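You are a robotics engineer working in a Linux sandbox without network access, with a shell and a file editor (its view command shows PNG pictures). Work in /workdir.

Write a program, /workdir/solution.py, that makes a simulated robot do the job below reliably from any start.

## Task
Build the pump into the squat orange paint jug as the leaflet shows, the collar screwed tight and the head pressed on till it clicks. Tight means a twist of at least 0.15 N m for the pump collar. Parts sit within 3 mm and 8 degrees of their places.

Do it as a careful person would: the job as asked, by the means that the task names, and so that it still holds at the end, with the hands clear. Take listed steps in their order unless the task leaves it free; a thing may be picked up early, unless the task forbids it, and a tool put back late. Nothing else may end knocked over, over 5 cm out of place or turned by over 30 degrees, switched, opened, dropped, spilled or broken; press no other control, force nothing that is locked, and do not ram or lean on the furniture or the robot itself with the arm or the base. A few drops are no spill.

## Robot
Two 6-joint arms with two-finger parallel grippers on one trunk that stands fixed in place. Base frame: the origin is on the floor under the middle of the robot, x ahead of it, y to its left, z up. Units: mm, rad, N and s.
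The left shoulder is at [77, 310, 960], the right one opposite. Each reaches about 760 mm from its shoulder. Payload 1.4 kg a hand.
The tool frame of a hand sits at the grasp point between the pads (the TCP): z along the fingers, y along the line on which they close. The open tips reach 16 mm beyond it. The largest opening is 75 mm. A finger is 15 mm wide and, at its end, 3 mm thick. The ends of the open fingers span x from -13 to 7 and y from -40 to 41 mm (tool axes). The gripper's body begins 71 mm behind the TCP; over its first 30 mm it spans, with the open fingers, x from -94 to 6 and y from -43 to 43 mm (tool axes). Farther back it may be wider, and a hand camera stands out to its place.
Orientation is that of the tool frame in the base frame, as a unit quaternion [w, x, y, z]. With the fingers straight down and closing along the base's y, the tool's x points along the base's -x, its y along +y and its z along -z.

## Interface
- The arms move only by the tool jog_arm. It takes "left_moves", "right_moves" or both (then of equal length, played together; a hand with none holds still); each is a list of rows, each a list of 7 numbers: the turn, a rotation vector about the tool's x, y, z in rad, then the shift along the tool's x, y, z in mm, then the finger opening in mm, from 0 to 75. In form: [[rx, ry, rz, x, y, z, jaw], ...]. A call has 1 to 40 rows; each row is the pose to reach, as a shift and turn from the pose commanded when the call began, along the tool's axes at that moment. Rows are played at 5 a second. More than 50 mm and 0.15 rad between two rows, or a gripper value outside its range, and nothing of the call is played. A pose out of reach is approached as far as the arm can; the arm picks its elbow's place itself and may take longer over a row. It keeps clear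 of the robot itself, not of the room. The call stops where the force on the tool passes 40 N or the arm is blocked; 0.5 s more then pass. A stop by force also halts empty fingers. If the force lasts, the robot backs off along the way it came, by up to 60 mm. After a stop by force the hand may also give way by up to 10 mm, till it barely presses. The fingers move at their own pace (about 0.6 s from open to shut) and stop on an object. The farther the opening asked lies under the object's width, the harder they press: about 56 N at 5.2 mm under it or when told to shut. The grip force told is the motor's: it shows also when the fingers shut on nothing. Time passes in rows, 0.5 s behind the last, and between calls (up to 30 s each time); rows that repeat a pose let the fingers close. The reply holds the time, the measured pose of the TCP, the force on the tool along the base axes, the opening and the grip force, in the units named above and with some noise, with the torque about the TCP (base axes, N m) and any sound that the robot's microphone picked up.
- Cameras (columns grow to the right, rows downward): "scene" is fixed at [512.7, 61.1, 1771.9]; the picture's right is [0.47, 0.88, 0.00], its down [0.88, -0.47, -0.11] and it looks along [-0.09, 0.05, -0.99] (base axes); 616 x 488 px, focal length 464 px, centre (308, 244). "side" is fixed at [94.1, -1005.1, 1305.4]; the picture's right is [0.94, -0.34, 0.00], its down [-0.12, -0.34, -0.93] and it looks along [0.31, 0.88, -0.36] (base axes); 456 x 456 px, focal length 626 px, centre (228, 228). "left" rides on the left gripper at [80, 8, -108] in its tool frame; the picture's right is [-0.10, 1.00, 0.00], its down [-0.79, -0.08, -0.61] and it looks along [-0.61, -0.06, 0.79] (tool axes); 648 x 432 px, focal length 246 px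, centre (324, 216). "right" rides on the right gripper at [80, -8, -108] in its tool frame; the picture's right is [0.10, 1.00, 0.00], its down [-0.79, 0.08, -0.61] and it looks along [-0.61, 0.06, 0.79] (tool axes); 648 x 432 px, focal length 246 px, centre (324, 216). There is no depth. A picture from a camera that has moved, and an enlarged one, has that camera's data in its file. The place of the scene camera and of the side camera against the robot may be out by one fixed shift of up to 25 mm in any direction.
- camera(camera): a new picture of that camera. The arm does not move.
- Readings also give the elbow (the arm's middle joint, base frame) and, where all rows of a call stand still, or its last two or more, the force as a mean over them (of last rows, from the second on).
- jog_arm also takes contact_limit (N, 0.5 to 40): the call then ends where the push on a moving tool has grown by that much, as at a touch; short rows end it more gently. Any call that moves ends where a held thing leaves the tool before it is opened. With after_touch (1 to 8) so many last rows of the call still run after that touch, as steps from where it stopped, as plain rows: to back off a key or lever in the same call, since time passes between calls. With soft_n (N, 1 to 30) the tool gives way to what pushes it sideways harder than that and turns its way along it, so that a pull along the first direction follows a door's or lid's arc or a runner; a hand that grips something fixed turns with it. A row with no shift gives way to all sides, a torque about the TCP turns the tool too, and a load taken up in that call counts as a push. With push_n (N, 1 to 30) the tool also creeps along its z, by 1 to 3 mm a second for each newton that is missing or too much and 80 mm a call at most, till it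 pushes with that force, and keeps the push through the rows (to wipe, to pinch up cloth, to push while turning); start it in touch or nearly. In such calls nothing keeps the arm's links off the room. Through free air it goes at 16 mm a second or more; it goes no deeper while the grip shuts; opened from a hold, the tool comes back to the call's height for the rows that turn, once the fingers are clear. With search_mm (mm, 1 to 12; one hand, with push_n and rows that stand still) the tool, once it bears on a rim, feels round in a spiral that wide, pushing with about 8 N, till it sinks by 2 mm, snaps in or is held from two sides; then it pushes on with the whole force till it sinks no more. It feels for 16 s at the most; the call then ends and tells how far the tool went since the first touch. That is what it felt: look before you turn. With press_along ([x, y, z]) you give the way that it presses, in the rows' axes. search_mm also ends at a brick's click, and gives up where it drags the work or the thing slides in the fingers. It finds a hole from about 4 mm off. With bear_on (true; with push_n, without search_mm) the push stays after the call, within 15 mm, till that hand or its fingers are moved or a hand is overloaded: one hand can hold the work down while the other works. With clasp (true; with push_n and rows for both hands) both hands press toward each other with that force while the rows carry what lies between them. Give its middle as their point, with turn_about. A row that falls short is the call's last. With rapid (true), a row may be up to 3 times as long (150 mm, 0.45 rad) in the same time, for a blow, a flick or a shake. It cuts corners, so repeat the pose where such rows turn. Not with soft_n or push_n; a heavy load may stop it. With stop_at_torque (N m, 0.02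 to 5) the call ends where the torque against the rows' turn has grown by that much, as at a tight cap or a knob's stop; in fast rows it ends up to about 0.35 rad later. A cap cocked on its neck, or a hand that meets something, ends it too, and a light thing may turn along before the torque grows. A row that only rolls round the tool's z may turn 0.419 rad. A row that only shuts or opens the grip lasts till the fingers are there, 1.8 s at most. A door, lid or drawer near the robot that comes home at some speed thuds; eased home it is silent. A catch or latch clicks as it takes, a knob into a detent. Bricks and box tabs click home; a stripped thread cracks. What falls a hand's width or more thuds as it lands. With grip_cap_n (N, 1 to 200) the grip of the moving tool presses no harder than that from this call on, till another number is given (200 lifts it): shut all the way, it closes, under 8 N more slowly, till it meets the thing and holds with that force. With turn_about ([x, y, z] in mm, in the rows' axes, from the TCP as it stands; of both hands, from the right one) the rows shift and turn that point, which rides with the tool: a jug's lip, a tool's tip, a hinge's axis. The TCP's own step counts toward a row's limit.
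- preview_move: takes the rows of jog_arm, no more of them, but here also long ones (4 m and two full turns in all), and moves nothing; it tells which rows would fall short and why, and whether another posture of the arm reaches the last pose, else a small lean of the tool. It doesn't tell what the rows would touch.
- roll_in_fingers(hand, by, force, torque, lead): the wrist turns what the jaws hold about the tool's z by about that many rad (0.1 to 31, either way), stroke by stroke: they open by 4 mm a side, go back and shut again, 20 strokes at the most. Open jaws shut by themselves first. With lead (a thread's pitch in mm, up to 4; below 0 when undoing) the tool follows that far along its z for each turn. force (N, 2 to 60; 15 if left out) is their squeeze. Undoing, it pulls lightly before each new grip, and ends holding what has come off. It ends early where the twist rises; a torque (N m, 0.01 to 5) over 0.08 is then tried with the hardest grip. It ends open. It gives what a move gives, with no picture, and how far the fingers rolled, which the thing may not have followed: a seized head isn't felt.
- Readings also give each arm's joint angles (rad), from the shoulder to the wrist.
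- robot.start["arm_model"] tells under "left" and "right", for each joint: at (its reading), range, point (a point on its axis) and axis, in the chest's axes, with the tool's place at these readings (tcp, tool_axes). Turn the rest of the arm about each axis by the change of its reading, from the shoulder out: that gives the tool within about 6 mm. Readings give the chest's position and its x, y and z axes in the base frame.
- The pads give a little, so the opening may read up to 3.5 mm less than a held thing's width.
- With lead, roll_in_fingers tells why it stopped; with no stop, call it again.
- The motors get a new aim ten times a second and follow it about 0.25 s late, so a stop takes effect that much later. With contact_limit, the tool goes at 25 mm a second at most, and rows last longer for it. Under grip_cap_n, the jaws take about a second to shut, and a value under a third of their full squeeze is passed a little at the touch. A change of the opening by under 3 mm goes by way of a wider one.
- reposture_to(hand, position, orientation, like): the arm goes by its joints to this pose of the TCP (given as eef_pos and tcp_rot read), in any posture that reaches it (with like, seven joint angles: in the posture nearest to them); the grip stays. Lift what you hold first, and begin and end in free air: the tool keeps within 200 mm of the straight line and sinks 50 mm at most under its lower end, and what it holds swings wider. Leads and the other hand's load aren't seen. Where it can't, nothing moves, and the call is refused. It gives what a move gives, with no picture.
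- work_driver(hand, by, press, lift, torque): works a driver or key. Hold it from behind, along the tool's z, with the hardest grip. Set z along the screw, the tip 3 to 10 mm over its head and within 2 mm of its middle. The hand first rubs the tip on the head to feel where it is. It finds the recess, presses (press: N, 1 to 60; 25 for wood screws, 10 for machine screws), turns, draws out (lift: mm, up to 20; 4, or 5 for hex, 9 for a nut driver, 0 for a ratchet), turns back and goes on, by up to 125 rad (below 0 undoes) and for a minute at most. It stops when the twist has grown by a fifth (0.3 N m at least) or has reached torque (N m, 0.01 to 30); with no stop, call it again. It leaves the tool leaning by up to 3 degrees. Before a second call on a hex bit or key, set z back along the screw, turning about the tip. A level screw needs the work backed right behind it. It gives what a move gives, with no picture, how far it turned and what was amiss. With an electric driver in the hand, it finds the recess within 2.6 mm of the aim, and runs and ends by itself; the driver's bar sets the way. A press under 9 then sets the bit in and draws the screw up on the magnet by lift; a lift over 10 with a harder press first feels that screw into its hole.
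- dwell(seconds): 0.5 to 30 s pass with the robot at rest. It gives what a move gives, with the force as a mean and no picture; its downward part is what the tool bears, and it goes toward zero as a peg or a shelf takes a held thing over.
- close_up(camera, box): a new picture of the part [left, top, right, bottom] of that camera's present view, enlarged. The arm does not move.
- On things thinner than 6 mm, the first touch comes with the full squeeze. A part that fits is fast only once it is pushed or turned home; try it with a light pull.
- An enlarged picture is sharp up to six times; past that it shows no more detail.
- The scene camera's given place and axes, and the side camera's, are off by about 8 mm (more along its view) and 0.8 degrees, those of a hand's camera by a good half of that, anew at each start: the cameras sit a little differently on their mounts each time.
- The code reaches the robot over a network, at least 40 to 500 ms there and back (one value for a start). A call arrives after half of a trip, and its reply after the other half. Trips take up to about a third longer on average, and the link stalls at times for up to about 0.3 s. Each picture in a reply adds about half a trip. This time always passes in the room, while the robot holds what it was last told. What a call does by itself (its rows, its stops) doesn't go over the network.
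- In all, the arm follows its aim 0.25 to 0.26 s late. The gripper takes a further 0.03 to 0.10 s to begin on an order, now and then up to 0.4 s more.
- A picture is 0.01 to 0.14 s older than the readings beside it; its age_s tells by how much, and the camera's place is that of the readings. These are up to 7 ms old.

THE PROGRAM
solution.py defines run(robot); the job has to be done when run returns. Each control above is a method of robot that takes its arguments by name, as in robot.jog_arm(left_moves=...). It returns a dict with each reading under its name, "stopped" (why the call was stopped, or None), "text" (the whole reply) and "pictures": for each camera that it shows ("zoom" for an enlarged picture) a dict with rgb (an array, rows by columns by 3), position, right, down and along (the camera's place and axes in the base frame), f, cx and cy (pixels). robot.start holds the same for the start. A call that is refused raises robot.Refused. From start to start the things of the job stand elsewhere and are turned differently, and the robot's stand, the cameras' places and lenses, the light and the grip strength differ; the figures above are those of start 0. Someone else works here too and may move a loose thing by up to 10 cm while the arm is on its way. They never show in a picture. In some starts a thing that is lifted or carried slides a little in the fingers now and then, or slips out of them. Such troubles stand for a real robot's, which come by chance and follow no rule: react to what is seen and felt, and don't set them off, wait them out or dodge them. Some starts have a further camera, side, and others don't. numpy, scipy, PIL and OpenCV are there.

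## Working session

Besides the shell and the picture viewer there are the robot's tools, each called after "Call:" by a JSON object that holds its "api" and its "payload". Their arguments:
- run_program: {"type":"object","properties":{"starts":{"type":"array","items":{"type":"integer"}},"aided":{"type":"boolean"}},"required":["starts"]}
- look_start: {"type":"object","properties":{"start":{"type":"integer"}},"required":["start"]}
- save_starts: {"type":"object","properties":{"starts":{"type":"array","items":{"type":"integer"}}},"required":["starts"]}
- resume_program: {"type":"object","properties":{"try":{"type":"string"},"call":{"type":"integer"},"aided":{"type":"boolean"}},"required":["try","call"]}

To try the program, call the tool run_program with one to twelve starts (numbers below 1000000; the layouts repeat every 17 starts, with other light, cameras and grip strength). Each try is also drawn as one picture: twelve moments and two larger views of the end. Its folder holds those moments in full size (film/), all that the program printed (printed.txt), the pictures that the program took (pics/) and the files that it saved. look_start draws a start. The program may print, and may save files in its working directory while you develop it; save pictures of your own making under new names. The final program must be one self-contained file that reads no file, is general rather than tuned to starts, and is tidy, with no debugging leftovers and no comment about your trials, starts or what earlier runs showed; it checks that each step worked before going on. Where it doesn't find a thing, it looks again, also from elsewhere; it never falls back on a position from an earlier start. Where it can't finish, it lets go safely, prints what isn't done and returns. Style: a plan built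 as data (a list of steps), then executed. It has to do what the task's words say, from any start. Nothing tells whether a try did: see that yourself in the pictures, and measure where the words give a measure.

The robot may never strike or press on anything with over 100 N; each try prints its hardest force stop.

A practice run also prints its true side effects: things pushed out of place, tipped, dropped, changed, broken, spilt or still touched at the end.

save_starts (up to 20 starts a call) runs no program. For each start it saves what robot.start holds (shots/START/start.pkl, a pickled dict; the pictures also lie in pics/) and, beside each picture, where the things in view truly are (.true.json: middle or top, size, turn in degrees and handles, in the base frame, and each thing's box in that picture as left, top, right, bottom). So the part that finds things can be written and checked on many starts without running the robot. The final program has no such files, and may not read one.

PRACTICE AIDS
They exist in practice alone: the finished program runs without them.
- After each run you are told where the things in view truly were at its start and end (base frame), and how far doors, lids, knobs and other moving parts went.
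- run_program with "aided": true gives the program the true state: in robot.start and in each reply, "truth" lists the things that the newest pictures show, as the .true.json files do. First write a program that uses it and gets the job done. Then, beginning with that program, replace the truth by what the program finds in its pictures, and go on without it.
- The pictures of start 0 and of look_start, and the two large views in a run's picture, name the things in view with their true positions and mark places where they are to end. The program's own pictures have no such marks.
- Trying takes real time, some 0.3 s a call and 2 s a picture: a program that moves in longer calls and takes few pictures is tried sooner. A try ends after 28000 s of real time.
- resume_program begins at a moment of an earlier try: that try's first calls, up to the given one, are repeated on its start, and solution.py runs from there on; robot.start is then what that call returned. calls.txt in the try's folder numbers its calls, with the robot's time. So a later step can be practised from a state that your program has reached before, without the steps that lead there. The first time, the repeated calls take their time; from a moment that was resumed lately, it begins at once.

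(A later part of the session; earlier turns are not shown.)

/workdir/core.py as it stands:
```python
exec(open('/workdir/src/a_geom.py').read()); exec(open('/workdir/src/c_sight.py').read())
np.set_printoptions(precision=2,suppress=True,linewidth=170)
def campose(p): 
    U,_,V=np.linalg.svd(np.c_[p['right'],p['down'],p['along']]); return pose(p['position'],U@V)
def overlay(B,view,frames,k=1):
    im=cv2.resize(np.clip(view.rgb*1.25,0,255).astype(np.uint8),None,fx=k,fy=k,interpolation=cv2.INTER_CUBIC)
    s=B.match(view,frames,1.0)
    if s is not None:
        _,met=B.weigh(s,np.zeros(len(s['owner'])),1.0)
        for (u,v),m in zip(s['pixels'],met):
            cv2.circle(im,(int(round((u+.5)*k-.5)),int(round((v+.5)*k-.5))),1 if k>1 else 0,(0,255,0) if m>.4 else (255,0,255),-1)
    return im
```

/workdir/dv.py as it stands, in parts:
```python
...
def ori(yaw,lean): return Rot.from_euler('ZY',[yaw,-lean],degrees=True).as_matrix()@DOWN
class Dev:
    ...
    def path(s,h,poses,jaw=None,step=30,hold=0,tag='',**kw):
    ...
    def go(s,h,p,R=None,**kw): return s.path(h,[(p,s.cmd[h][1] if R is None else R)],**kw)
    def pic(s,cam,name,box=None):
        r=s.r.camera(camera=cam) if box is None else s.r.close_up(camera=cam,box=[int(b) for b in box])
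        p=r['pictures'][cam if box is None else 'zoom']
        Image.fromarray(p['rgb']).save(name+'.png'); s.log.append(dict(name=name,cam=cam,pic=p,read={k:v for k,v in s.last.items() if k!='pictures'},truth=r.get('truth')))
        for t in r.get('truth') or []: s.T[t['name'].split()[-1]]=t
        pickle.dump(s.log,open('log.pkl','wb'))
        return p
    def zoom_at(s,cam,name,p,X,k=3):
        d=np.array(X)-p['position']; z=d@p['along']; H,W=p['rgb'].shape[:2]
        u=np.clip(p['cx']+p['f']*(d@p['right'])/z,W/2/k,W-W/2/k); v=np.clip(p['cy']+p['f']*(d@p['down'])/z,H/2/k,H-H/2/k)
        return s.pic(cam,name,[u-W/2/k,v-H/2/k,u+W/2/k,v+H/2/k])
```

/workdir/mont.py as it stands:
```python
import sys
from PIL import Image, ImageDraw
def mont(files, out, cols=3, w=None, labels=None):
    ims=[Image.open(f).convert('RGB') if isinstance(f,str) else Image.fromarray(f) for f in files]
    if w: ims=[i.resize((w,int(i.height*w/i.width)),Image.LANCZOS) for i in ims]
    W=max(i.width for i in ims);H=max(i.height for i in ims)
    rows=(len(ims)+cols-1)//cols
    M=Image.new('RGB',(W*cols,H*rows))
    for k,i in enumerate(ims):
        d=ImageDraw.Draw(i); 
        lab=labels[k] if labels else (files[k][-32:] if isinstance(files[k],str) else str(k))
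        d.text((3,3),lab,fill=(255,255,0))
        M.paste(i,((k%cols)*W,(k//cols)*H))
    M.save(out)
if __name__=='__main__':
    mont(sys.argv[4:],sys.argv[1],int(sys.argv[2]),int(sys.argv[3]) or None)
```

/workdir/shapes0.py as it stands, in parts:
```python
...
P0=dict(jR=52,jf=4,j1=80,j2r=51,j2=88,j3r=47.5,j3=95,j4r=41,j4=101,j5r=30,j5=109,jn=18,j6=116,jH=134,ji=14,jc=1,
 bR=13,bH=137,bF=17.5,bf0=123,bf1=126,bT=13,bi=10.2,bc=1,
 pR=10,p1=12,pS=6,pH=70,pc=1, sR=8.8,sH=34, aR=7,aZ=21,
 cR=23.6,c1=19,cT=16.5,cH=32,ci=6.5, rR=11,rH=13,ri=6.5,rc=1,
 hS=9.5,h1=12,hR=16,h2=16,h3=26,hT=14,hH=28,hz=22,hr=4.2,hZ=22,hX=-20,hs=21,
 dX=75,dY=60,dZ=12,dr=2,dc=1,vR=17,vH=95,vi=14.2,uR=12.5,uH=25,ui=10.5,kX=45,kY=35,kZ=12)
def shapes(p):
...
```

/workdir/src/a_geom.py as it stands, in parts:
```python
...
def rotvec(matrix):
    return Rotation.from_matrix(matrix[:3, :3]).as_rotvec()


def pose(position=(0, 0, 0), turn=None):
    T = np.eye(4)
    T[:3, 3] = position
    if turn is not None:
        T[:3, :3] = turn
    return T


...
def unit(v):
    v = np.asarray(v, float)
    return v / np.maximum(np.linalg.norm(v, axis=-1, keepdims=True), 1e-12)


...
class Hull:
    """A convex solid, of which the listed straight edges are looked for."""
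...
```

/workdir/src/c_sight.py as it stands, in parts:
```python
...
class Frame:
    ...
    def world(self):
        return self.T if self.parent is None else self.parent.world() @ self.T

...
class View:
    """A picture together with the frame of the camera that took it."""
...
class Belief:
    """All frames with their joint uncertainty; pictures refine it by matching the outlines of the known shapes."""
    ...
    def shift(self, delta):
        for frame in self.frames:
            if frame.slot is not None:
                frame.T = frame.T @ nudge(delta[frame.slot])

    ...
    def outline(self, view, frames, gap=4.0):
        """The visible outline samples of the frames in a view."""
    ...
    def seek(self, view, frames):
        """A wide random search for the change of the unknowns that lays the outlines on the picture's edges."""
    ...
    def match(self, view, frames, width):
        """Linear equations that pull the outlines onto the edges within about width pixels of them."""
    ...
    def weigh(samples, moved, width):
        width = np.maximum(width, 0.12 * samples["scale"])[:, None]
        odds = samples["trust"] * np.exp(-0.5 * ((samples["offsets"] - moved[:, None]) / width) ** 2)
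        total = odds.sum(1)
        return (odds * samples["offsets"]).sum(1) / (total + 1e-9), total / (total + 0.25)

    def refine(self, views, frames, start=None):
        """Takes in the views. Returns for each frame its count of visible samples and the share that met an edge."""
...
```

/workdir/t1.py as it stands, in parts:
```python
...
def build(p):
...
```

View /workdir/v/a.png

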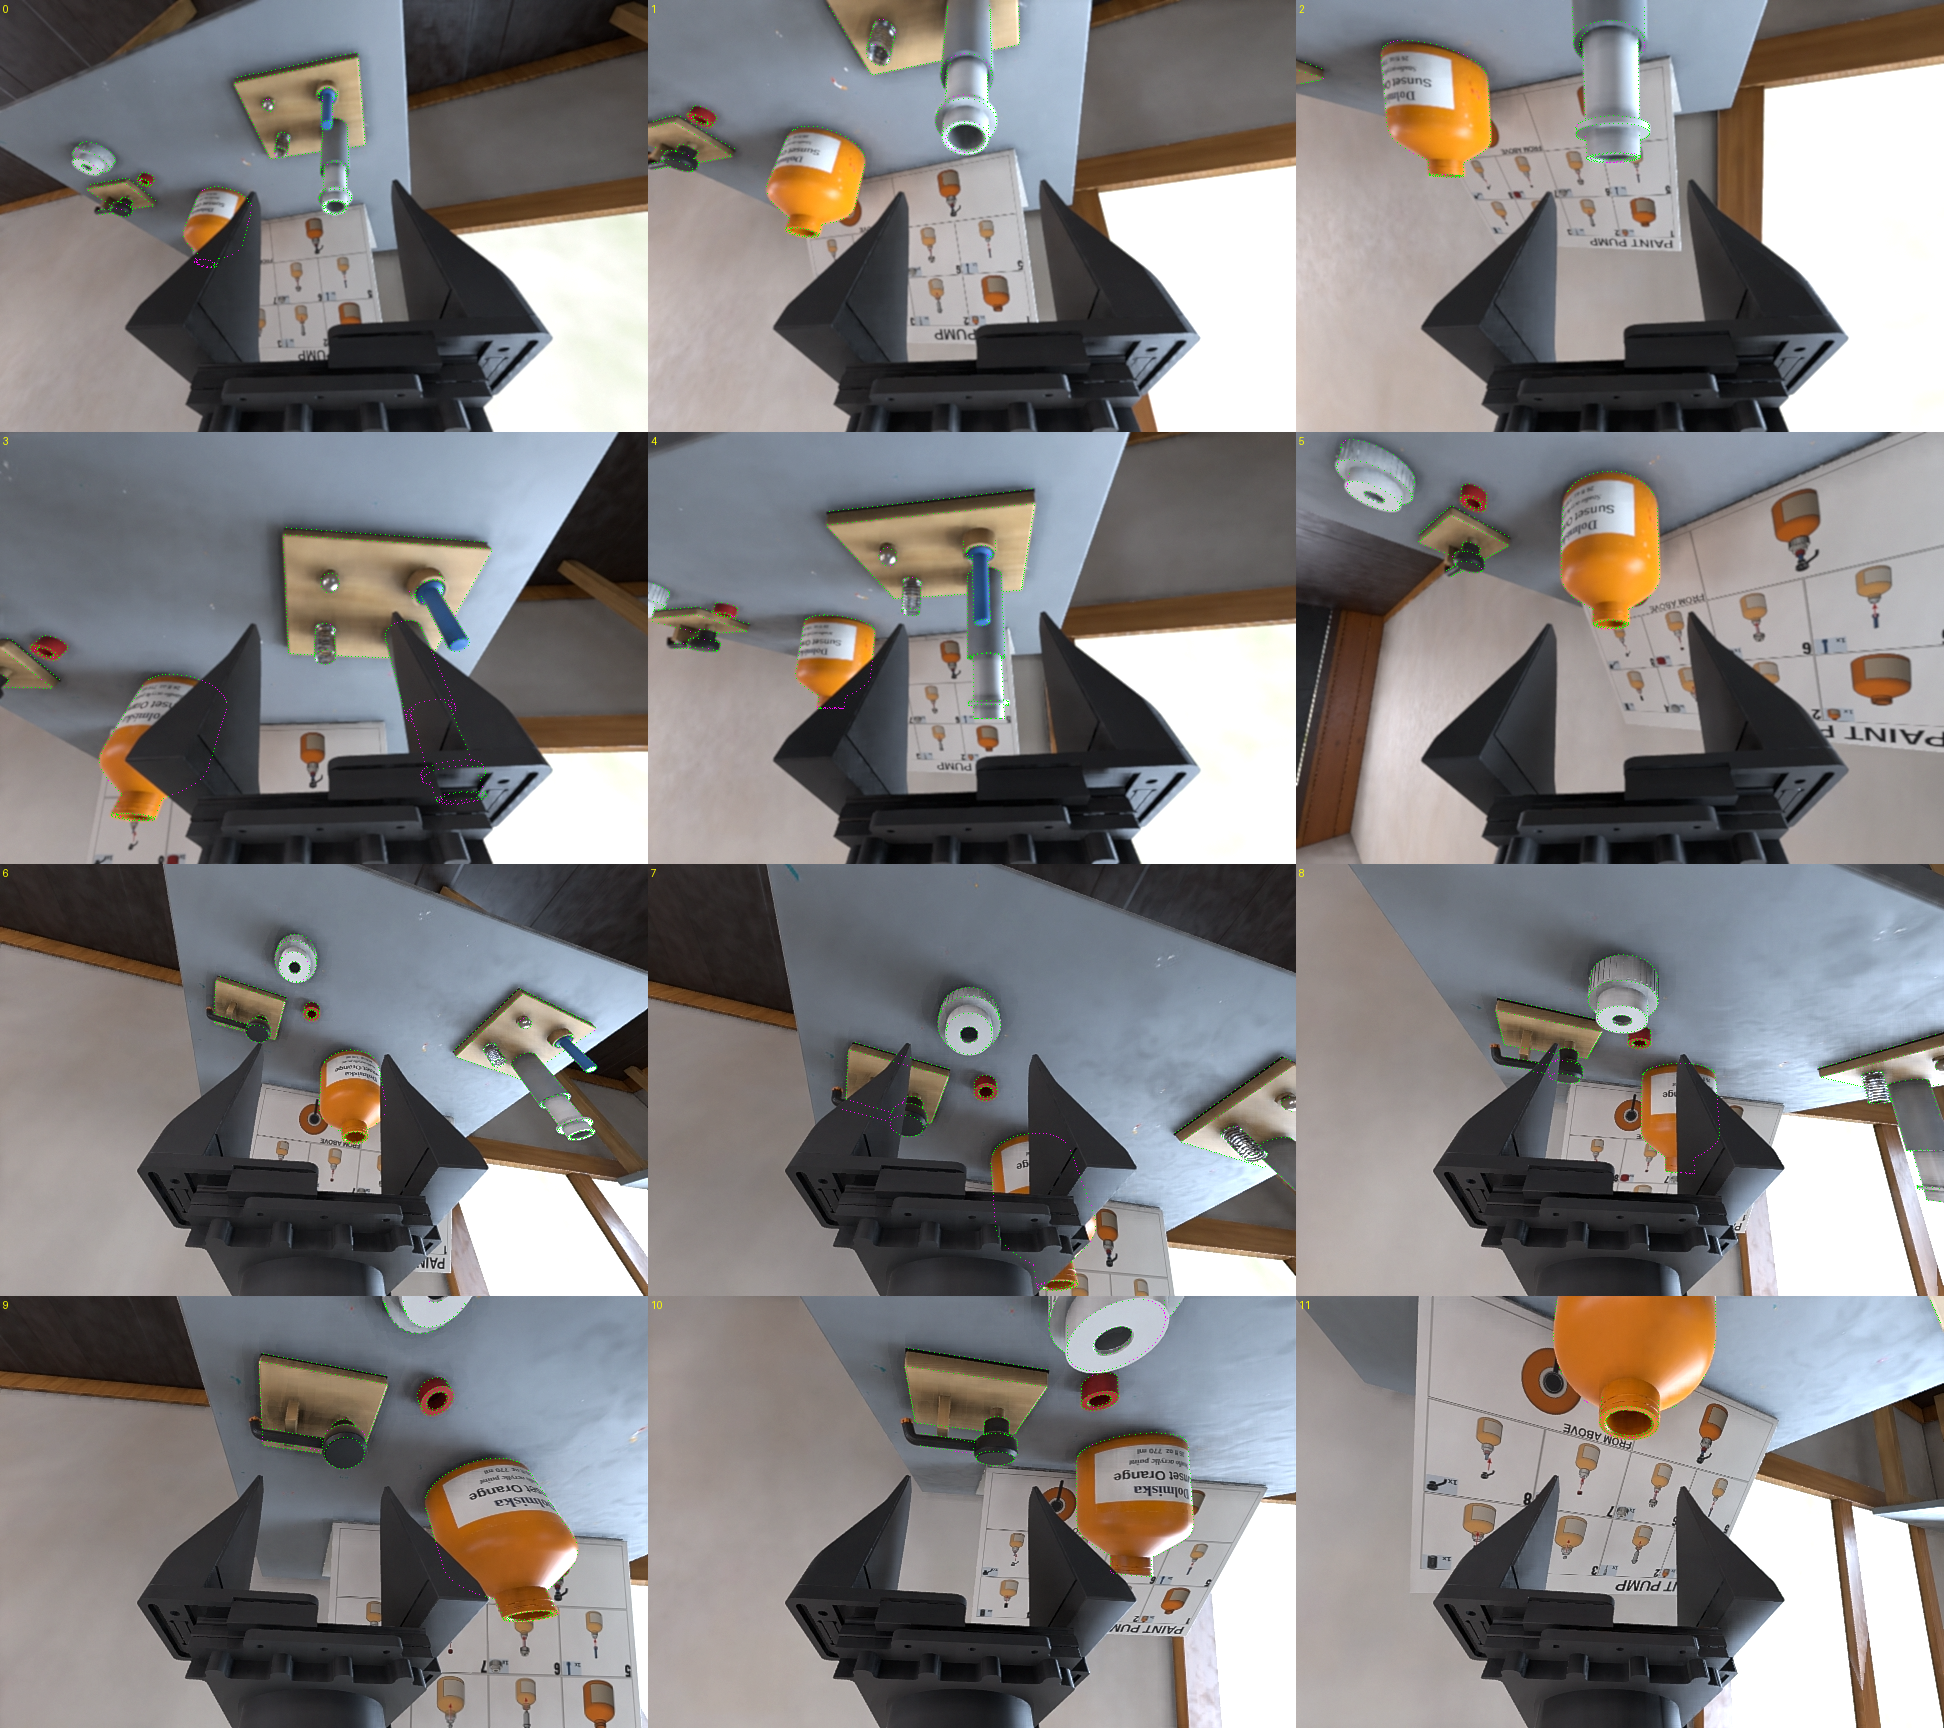

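```bash
cd /workdir
cat > solution.py <<'EOF'
import sys; sys.path.insert(0,'/workdir')
from dv import *
def run(robot):
    D=Dev(robot)
    P=D.pic('side','s0'); p,R=D.pose('right')
    D.zoom_at('side','s0z',P,p+[40,0,40],2.2); D.zoom_at('side','s0zz',P,p+[5,-38,5],6)
    D.go('right',[300,-450,1000],ori(-100,0),hold=2,tag='a',jaw=30); p,R=D.pose('right')
    D.zoom_at('side','s1z',P,p+[0,0,40],2.2)
    D.go('right',[450,-250,950],ori(10,70),hold=2,tag='a',jaw=75)
    D.go('left',[420,350,980],ori(-20,70),hold=2,tag='a')
    for h in('right','left'):
        for j in (75,40,12):
            D.go(h,D.cmd[h][0],jaw=j,hold=4)
            P=D.pic(h,f'{h}{j}'); print(h,D.last[h+'_gripper_width'])
            D.pic(h,f'{h}{j}z',[216,160,432,304])
EOF
```

```text
(no output)
```

Call:
{"api": "run_program", "payload": {"starts": [7]}}

```text
start 7: the program ran to its end; ended at 33 s after 25 calls; force stops 0; side effects: none; picture: runs/006_start7/film.png
truly, at the start (base frame, mm): squat paint jug middle [556.0, -31.0, 807.0], turned -69.0 degrees; pump barrel middle [542.0, 193.0, 820.0], turned -74.0 degrees; valve ball middle [509.0, 106.0, 761.0], turned -164.0 degrees; pump spring middle [562.0, 121.0, 769.0], turned -164.0 degrees; pump piston middle [489.0, 178.0, 787.0], turned -164.0 degrees; dose ring middle [455.0, -281.0, 746.0], turned -176.0 degrees; pump collar middle [476.0, -218.0, 756.0], turned -109.0 degrees; pump head middle [569.0, -271.0, 776.0], turned 5.0 degrees
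truly, at the end (base frame, mm): squat paint jug middle [556.0, -31.0, 807.0], turned -69.0 degrees; pump barrel middle [542.0, 193.0, 820.0], turned -74.0 degrees; valve ball middle [509.0, 106.0, 761.0], turned -164.0 degrees; pump spring middle [562.0, 121.0, 769.0], turned -164.0 degrees; pump piston middle [489.0, 178.0, 787.0], turned -164.0 degrees; dose ring middle [455.0, -281.0, 746.0], turned -176.0 degrees; pump collar middle [476.0, -218.0, 756.0], turned -109.0 degrees; pump head middle [569.0, -271.0, 776.0], turned 5.0 degrees; peg block middle [569.0, -264.0, 758.0], turned -85.0 degrees; drying board middle [527.0, 152.0, 787.0], turned -74.0 degrees; pump leaflet middle [754.0, -77.0, 873.0], turned -89.0 degrees
a t 5.7 p [ 300.7 -449.5  999.1] err [ 0.7  0.5 -0.9] rot [0.1  0.24 0.51] F [1.0, -0.7, 1.0] [0.04, 0.06, 0.03] w 30.2 None []
a t 11.2 p [ 450.9 -252.4  953.4] err [ 0.9 -2.4  3.4] rot [ 0.35 -0.28 -0.67] F [-0.7, -0.4, 1.7] [0.05, 0.07, -0.04] w 74.8 None []
a t 14.5 p [420.8 354.2 983.4] err [0.8 4.2 3.4] rot [ 0.76 -0.64  0.51] F [-0.3, 1.2, 0.7] [0.03, 0.04, 0.01] w 75.1 None []
right 74.8
right 39.9
right 11.8
left 75.1
left 40.1
left 11.7
```

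```bash
cd /workdir; d=$(ls -d runs/* | tail -1); python3 - <<EOF
from PIL import Image; import numpy as np
from mont import mont
g=lambda n:(255*(np.array(Image.open('$d/'+n+'.png').convert('RGB'))/255.)**.6).astype(np.uint8)
mont([g(n) for n in 's0z s0zz s1z right75 right40 right12 right75z right40z right12z'.split()],'v/a.png',3)
EOF
```

```text
(no output)
```

View /workdir/v/a.png

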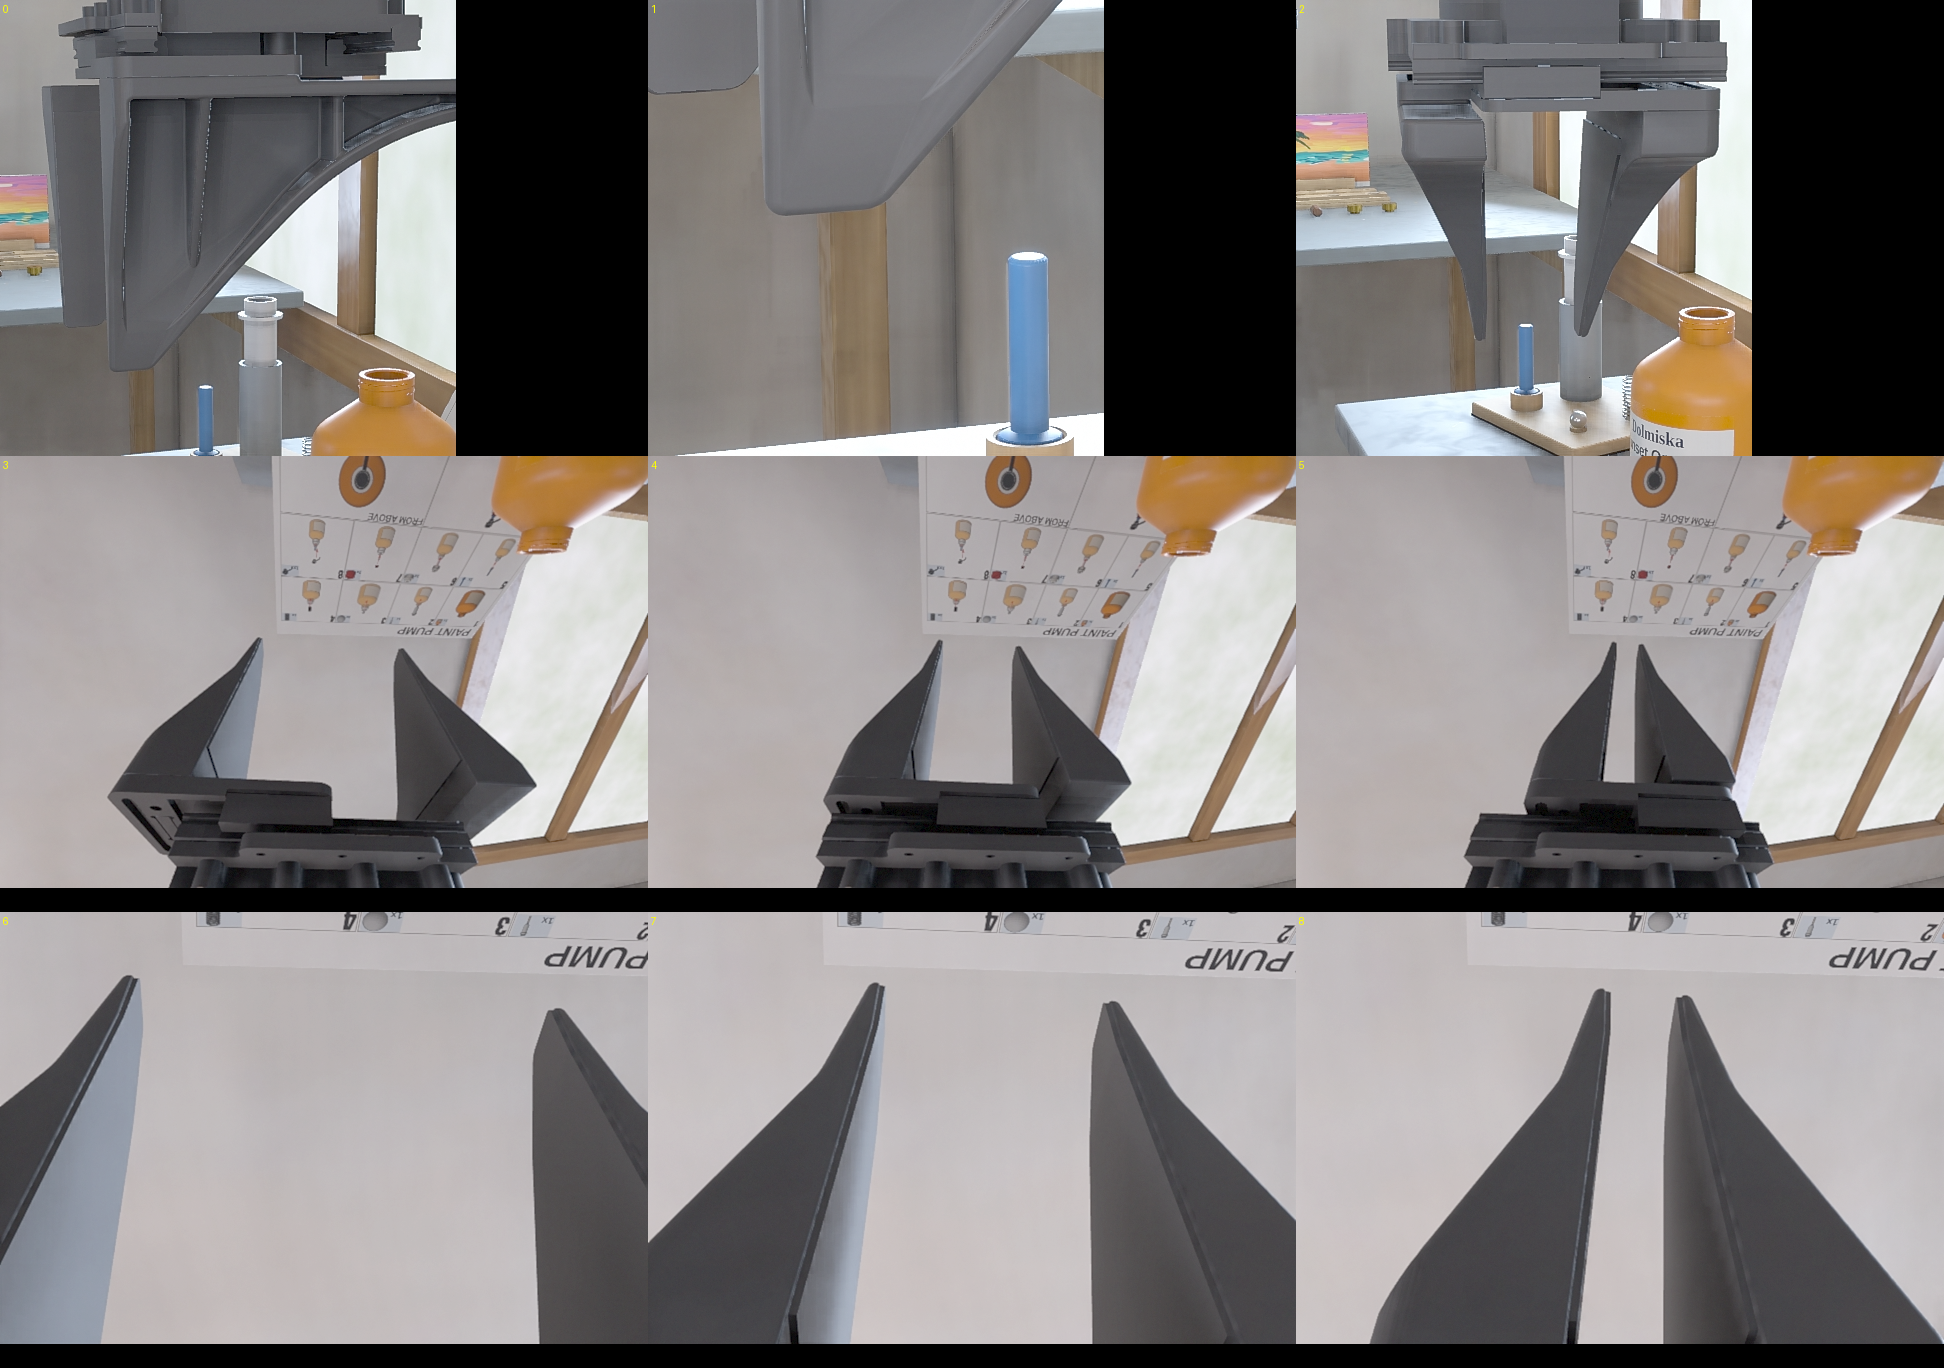

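```bash
cd /workdir; cat >> shapes0.py <<'EOF'
PF=dict(fx=6.5,fz=16,t0=2.5,z1=-5,t1=6.5,z2=-45,t2=22,z3=-62,t3=26,x0=-4.5,x1=-24,x2=-62,y0=0,y1=0,y2=0,ft=15.5)
def finger(p,s):
    g=type('G',(),p)
    L=[(g.fz,g.x0,g.t0,g.y0),(g.z1,g.x1,g.t1,g.y1),(g.z2,g.x2,g.t2,g.y2),(g.z3,-94,g.t3,g.y2)]
    out=[]
    for k,(a,b) in enumerate(zip(L,L[1:])):
        c=[(x,s*y,z) for z,x0,t,y0 in(a,b) for x in(x0,g.fx) for y in(y0,t)]
        e=[((g.fx,s*a[2],a[0]),(g.fx,s*b[2],b[0]))]
        if k<2: e.append(((a[1],s*a[3],a[0]),(b[1],s*b[3],b[0])))
        if k==0: e+=[((g.fx,s*a[3],g.ft),(g.fx,s*a[2],g.ft)),((g.fx,s*a[3],a[0]),(a[1],s*a[3],a[0]))]
        out.append(Hull(c,e))
    return out
def mount(h):
    s=1 if h=='left' else -1
    r=unit([-.0973*s,.9953,0]);a=unit([-.609,-.0595*s,.7909]);d=unit(np.cross(a,r));r=np.cross(d,a)
    return pose((80,8*s,-107.7),np.c_[r,d,a])
BODY=[box((-94,6),(-45,45),(-101,-64)),rod((-43,0,-101),(-43,0,-200),32,False)]
EOF
cat > calib.py <<'EOF'
from shapes0 import *
from scipy.spatial import cKDTree
import pickle
def shape_system(B,items,setshape,p,keys,width):
    """items: list of (prep,view,frames). returns Schur-reduced H,b,stats"""
    n=len(B.cover); root=np.linalg.cholesky(B.cover+1e-10*np.eye(n)); rows=[]
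    for prep,view,fr in items:
        setshape(p); prep(); s=B.match(view,fr,width)
        if s is None: continue
        tg,met=B.weigh(s,np.zeros(len(s['owner'])),width)
        Js=np.zeros((len(tg),len(keys)))
        key=lambda q:np.c_[q['pixels'],6*(q['normals'][:,0]**2-q['normals'][:,1]**2),12*q['normals'][:,0]*q['normals'][:,1],50*q['owner']]
        for j,k in enumerate(keys):
            q=dict(p);q[k]+=.02; own=setshape(q,k)
            if own is not None and not any(f.name in own and (s['owner']==i).any() for i,f in enumerate(fr)): continue
            prep(); o=B.outline(view,fr)
            d,i=cKDTree(key(o)).query(key(s))
            Js[:,j]=np.where(d<.1*s['scale']+.2,((o['pixels'][i]-s['pixels'])*s['normals']).sum(1)/.02,0)
        w=np.sqrt(met/s['noise']); rows.append((np.c_[s['J']@root,Js]*w[:,None],tg*w,met,tg/s['scale']))
    setshape(p)
    A=np.concatenate([r[0] for r in rows]);y=np.concatenate([r[1] for r in rows]);met=np.concatenate([r[2] for r in rows]);mm=np.concatenate([r[3] for r in rows])
    return A,y,root,met,mm
def solve(scenes,p,p0,keys,width,sig=3):
    H=np.eye(len(keys))/sig**2;b=np.array([p0[k]-p[k] for k in keys])/sig**2;keep=[];M=[];D=[]
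    for sc in scenes:
        A,y,root,met,mm=shape_system(sc['B'],sc['items'],sc['set'],p,keys,width);n=len(root)
        Hf=A.T@A;bf=A.T@y;Hf[:n,:n]+=np.eye(n);bf[:n]-=sc['z']
        X=np.linalg.solve(Hf[:n,:n],np.c_[Hf[:n,n:],bf[:n]])
        H+=Hf[n:,n:]-Hf[n:,:n]@X[:,:-1];b+=bf[n:]-Hf[n:,:n]@X[:,-1];keep.append((X,root));M.append(met);D.append(mm)
    d=np.linalg.solve(H,b)
    for sc,(X,root) in zip(scenes,keep):
        dz=X[:,-1]-X[:,:-1]@d;sc['z']=sc['z']+dz;sc['B'].shift(root@dz)
    for k,x in zip(keys,d):p[k]=round(p[k]+x,3)
    M=np.concatenate(M);D=np.concatenate(D)
    print('width',width,'met %.3f rms mm %.3f step %.2f'%(M.mean()/.8,np.sqrt((M*D*D).sum()/M.sum()),np.abs(d).max()),flush=True)
    return dict(zip(keys,np.sqrt(np.diag(np.linalg.inv(H)))))
EOF
cat > t2.py <<'EOF'
from calib import *
from mont import mont
p=dict(PF)
def scene(h,pics):
    B=Belief();cam=B.add('cam',None,mount(h),sigma=[2.5,2.5,2.5,.35,.35,.35])
    fs=[B.add('f%d'%s,None,np.eye(4),finger(p,s)) for s in(1,-1)];B.add('body',None,np.eye(4),BODY)
    def st(q,k=None):
        for f,s in zip(fs,(1,-1)):f.solids=finger(q,s)
    def prep(w):
        def f():
            for g,s in zip(fs,(1,-1)):g.T=pose((0,s*w/2,0))
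        return f
    items=[(prep(w),View(cam,pic),fs) for pic,w in pics]
    items[0][0]();d=B.seek(items[0][1],fs);B.shift(d)
    return dict(B=B,items=items,set=st,z=np.linalg.solve(np.linalg.cholesky(B.cover),d),cam=cam,h=h)
log=pickle.load(open('runs/006_start7/log.pkl','rb'))
S=[scene(h,[(e['pic'],e['read'][h+'_gripper_width']) for e in log if e['cam']==h]) for h in('right','left')]
keys=[k for k in p if k not in('fx','fz')]
for w in(6,4,3,2,1.5): solve(S,p,PF,keys,w)
print(p)
for s in range(17):
    d=pickle.load(open(f'shots/{s}/start.pkl','rb'))
    S+=[scene(h,[(d['pictures'][h],d[h+'_gripper_width'])]) for h in('right','left')]
for w in(3,2,1.5,1,1): sd=solve(S,p,PF,keys,w)
print(p);print({k:round(v,2) for k,v in sd.items()})
for h in('left','right'):
    E=np.array([np.r_[s['cam'].T[:3,3]-mount(h)[:3,3],np.degrees(rotvec(s['cam'].T@inv(mount(h))))] for s in S if s['h']==h]);print(h,E.mean(0),E.std(0))
pickle.dump(p,open('pf.pkl','wb'))
ims=[]
for s in S[:2]:
    for it in [s['items'][i] for i in(0,1,5)]: it[0]();ims.append(overlay(s['B'],it[1],it[2]))
mont(ims,'v/a.png',3)
EOF
time python3 t2.py
```

```text
width 6 met 0.987 rms mm 0.693 step 6.89
width 4 met 0.996 rms mm 0.315 step 2.84
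width 3 met 0.989 rms mm 0.230 step 1.81
width 2 met 0.980 rms mm 0.175 step 1.83
width 1.5 met 0.970 rms mm 0.148 step 0.64
{'fx': 6.5, 'fz': 16, 't0': np.float64(2.712), 'z1': np.float64(-11.338), 't1': np.float64(7.693), 'z2': np.float64(-50.971), 't2': np.float64(24.304), 'z3': np.float64(-62.04), 't3': np.float64(24.941), 'x0': np.float64(-6.37), 'x1': np.float64(-24.69), 'x2': np.float64(-65.769), 'y0': np.float64(0.328), 'y1': np.float64(-0.16), 'y2': np.float64(4.072), 'ft': np.float64(15.34)}
width 3 met 0.996 rms mm 0.357 step 5.93
width 2 met 0.995 rms mm 0.202 step 1.58
width 1.5 met 0.984 rms mm 0.176 step 1.38
width 1 met 0.957 rms mm 0.161 step 0.62
width 1 met 0.958 rms mm 0.154 step 1.89
{'fx': 6.5, 'fz': 16, 't0': np.float64(2.967), 'z1': np.float64(-10.588), 't1': np.float64(7.617), 'z2': np.float64(-50.282), 't2': np.float64(23.973), 'z3': np.float64(-63.943), 't3': np.float64(24.616), 'x0': np.float64(-5.715), 'x1': np.float64(-27.307), 'x2': np.float64(-67.432), 'y0': np.float64(0.093), 'y1': np.float64(0.486), 'y2': np.float64(4.212), 'ft': np.float64(16.058)}
{'t0': np.float64(0.07), 'z1': np.float64(0.23), 't1': np.float64(0.06), 'z2': np.float64(0.19), 't2': np.float64(0.08), 'z3': np.float64(2.87), 't3': np.float64(0.15), 'x0': np.float64(0.17), 'x1': np.float64(0.34), 'x2': np.float64(1.25), 'y0': np.float64(0.04), 'y1': np.float64(0.07), 'y2': np.float64(0.29), 'ft': np.float64(0.2)}
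left [-0.55 -0.15  0.86  0.31  0.13  0.35] [3.77 2.22 4.12 0.22 0.25 0.2 ]
right [-0.87 -0.69 -0.14 -0.43  0.07 -0.26] [4.19 2.26 4.36 0.24 0.26 0.24]
real	1m50.216s
user	1m53.893s
sys	0m3.389s
```

View /workdir/v/a.png

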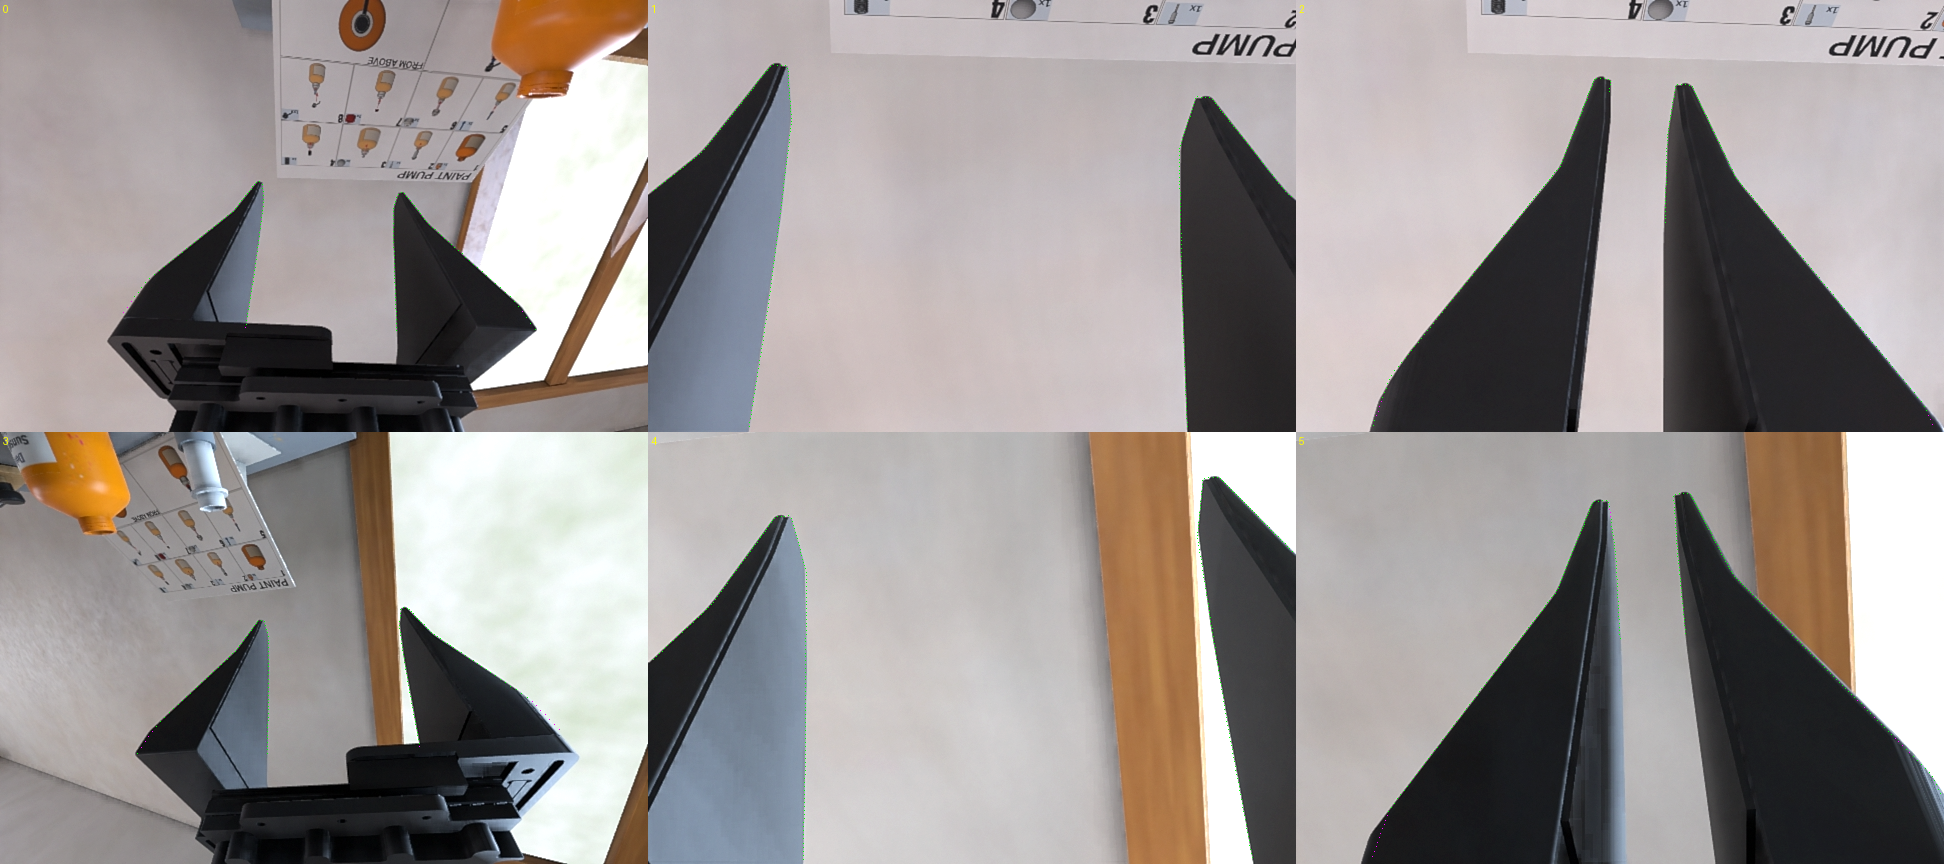

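```bash
cd /workdir; cat > t3.py <<'EOF'
from calib import *
from t1 import build,log
from mont import mont
p=dict(P0);pf=pickle.load(open('pf.pkl','rb'));cams=pickle.load(open('cams.pkl','rb'))
B,F=build(p);fr=list(F.values())
hand=B.add('hand',None,np.eye(4),BODY);fs=[B.add('f',hand,pose((0,s*37.5,0)),finger(pf,s)) for s in(1,-1)]
M={}
for h,k in(('left','v01'),('right','v09')):
    b=Belief();cam=b.add('cam',None,mount(h),sigma=[2.5,2.5,5.5,.35,.35,.35]);f=[b.add('f',None,pose((0,s*37.5,0)),finger(pf,s)) for s in(1,-1)]
    v=View(cam,[e for e in log if e['name']==k][0]['pic']);b.refine([v],f,b.seek(v,f));M[h]=cam.T
items=[];C={}
def prep(c,h):
    def f(): hand.T=c.world()@inv(M[h])
    return f
for e in log:
    if e['name'][0]!='v':continue
    k=e['name'][:3]
    if k not in C: C[k]=B.add(k,None,cams[k],sigma=[3,3,3,1,1,1])
    items.append((prep(C[k],e['cam']),View(C[k],e['pic']),fr))
own=dict(j='jug',b='barrel',p='piston',s='spring',a='ball',c='collar',r='ring',h='head',d='board',v='board',u='board',k='block')
def st(q,k=None):
    S=shapes(q)
    for n in F:F[n].solids=S[n]
    F['ball'].T[2,3]=q['aZ'];F['head'].T[2,3]=q['hZ']
    if k: return [own[k[0]]]+(['block'] if k=='dc' else [])
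sc=dict(B=B,items=items,set=st,z=np.zeros(len(B.cover)))
keys=[k for k in p if k not in('dX','dY','hX','dr','j2','j3','j4','j5')]
for w in(5,4,3,2.5,2,1.5,1.2): sd=solve([sc],p,P0,keys,w,1.5)
print({k:float(round(v,2)) for k,v in p.items()});print({k:float(round(v,2)) for k,v in sd.items() if v>.15})
for n in F: print(n,F[n].world()[:3,3],np.degrees(rotvec(F[n].T)))
pickle.dump(p,open('p.pkl','wb'))
ims=[]
for e,it in zip(log,items):
    if e['name'] in'v01z0 v01z1 v02z0 v04z0 v05z0 v07z0 v07z1 v08z0 v09z0 v10z0 v11z0 v12z0': 
        if 'z' in e['name']: it[0]();ims.append(overlay(B,it[1],fr))
mont(ims,'v/a.png',3)
EOF
time python3 t3.py
```

```text
width 5 met 1.021 rms mm 1.069 step 2.73
width 4 met 1.016 rms mm 0.718 step 1.04
width 3 met 0.994 rms mm 0.534 step 0.78
width 2.5 met 0.979 rms mm 0.454 step 0.21
width 2 met 0.978 rms mm 0.367 step 0.26
width 1.5 met 0.946 rms mm 0.332 step 0.44
width 1.2 met 0.918 rms mm 0.320 step 0.48
{'jR': 52.24, 'jf': 7.58, 'j1': 80.58, 'j2r': 51.59, 'j2': 88.0, 'j3r': 47.75, 'j3': 95.0, 'j4r': 40.45, 'j4': 101.0, 'j5r': 28.99, 'j5': 109.0, 'jn': 18.92, 'j6': 116.42, 'jH': 134.45, 'ji': 14.44, 'jc': 1.12, 'bR': 13.54, 'bH': 136.8, 'bF': 17.92, 'bf0': 124.8, 'bf1': 125.76, 'bT': 12.76, 'bi': 11.35, 'bc': 0.85, 'pR': 10.72, 'p1': 13.8, 'pS': 5.92, 'pH': 70.64, 'pc': 1.41, 'sR': 8.18, 'sH': 32.69, 'aR': 6.15, 'aZ': 19.55, 'cR': 24.09, 'c1': 18.37, 'cT': 17.56, 'cH': 31.82, 'ci': 6.42, 'rR': 11.37, 'rH': 12.94, 'ri': 6.48, 'rc': 0.29, 'hS': 9.3, 'h1': 10.27, 'hR': 14.71, 'h2': 13.85, 'h3': 26.73, 'hT': 14.04, 'hH': 27.93, 'hz': 19.08, 'hr': 3.9, 'hZ': 22.15, 'hX': -20.0, 'hs': 19.1, 'dX': 75.0, 'dY': 60.0, 'dZ': 11.9, 'dr': 2.0, 'dc': 0.55, 'vR': 17.78, 'vH': 95.54, 'vi': 14.41, 'uR': 13.34, 'uH': 25.57, 'ui': 10.68, 'kX': 45.03, 'kY':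 34.96, 'kZ': 11.72}
{'j1': 1.09, 'j4r': 0.16, 'j5r': 0.16, 'j6': 0.15, 'h1': 0.16, 'h3': 0.64, 'hs': 0.17}
jug [612.33 -80.91 740.  ] [  0.  -0. -88.]
board [470.94 150.13 740.  ] [  0.     0.   -96.06]
collar [ 442.05 -209.65  740.  ] [-0. -0. -0.]
ring [ 507.65 -175.43  740.  ] [-0. -0. -0.]
block [ 531.11 -261.17  740.  ] [ -0.    -0.   -94.17]
barrel [498.76 182.96 752.  ] [-0.28  0.27 -0.  ]
piston [444.47 187.96 752.  ] [-0.21 -0.5  -0.  ]
spring [491.5  106.87 752.01] [-1.09 -1.26  0.  ]
ball [436.67 112.98 759.57] [-0. -0.  0.]
head [ 532.49 -241.31  762.05] [-0.1  -0.34 90.18]
real	5m47.101s
user	5m53.199s
sys	0m1.831s
```

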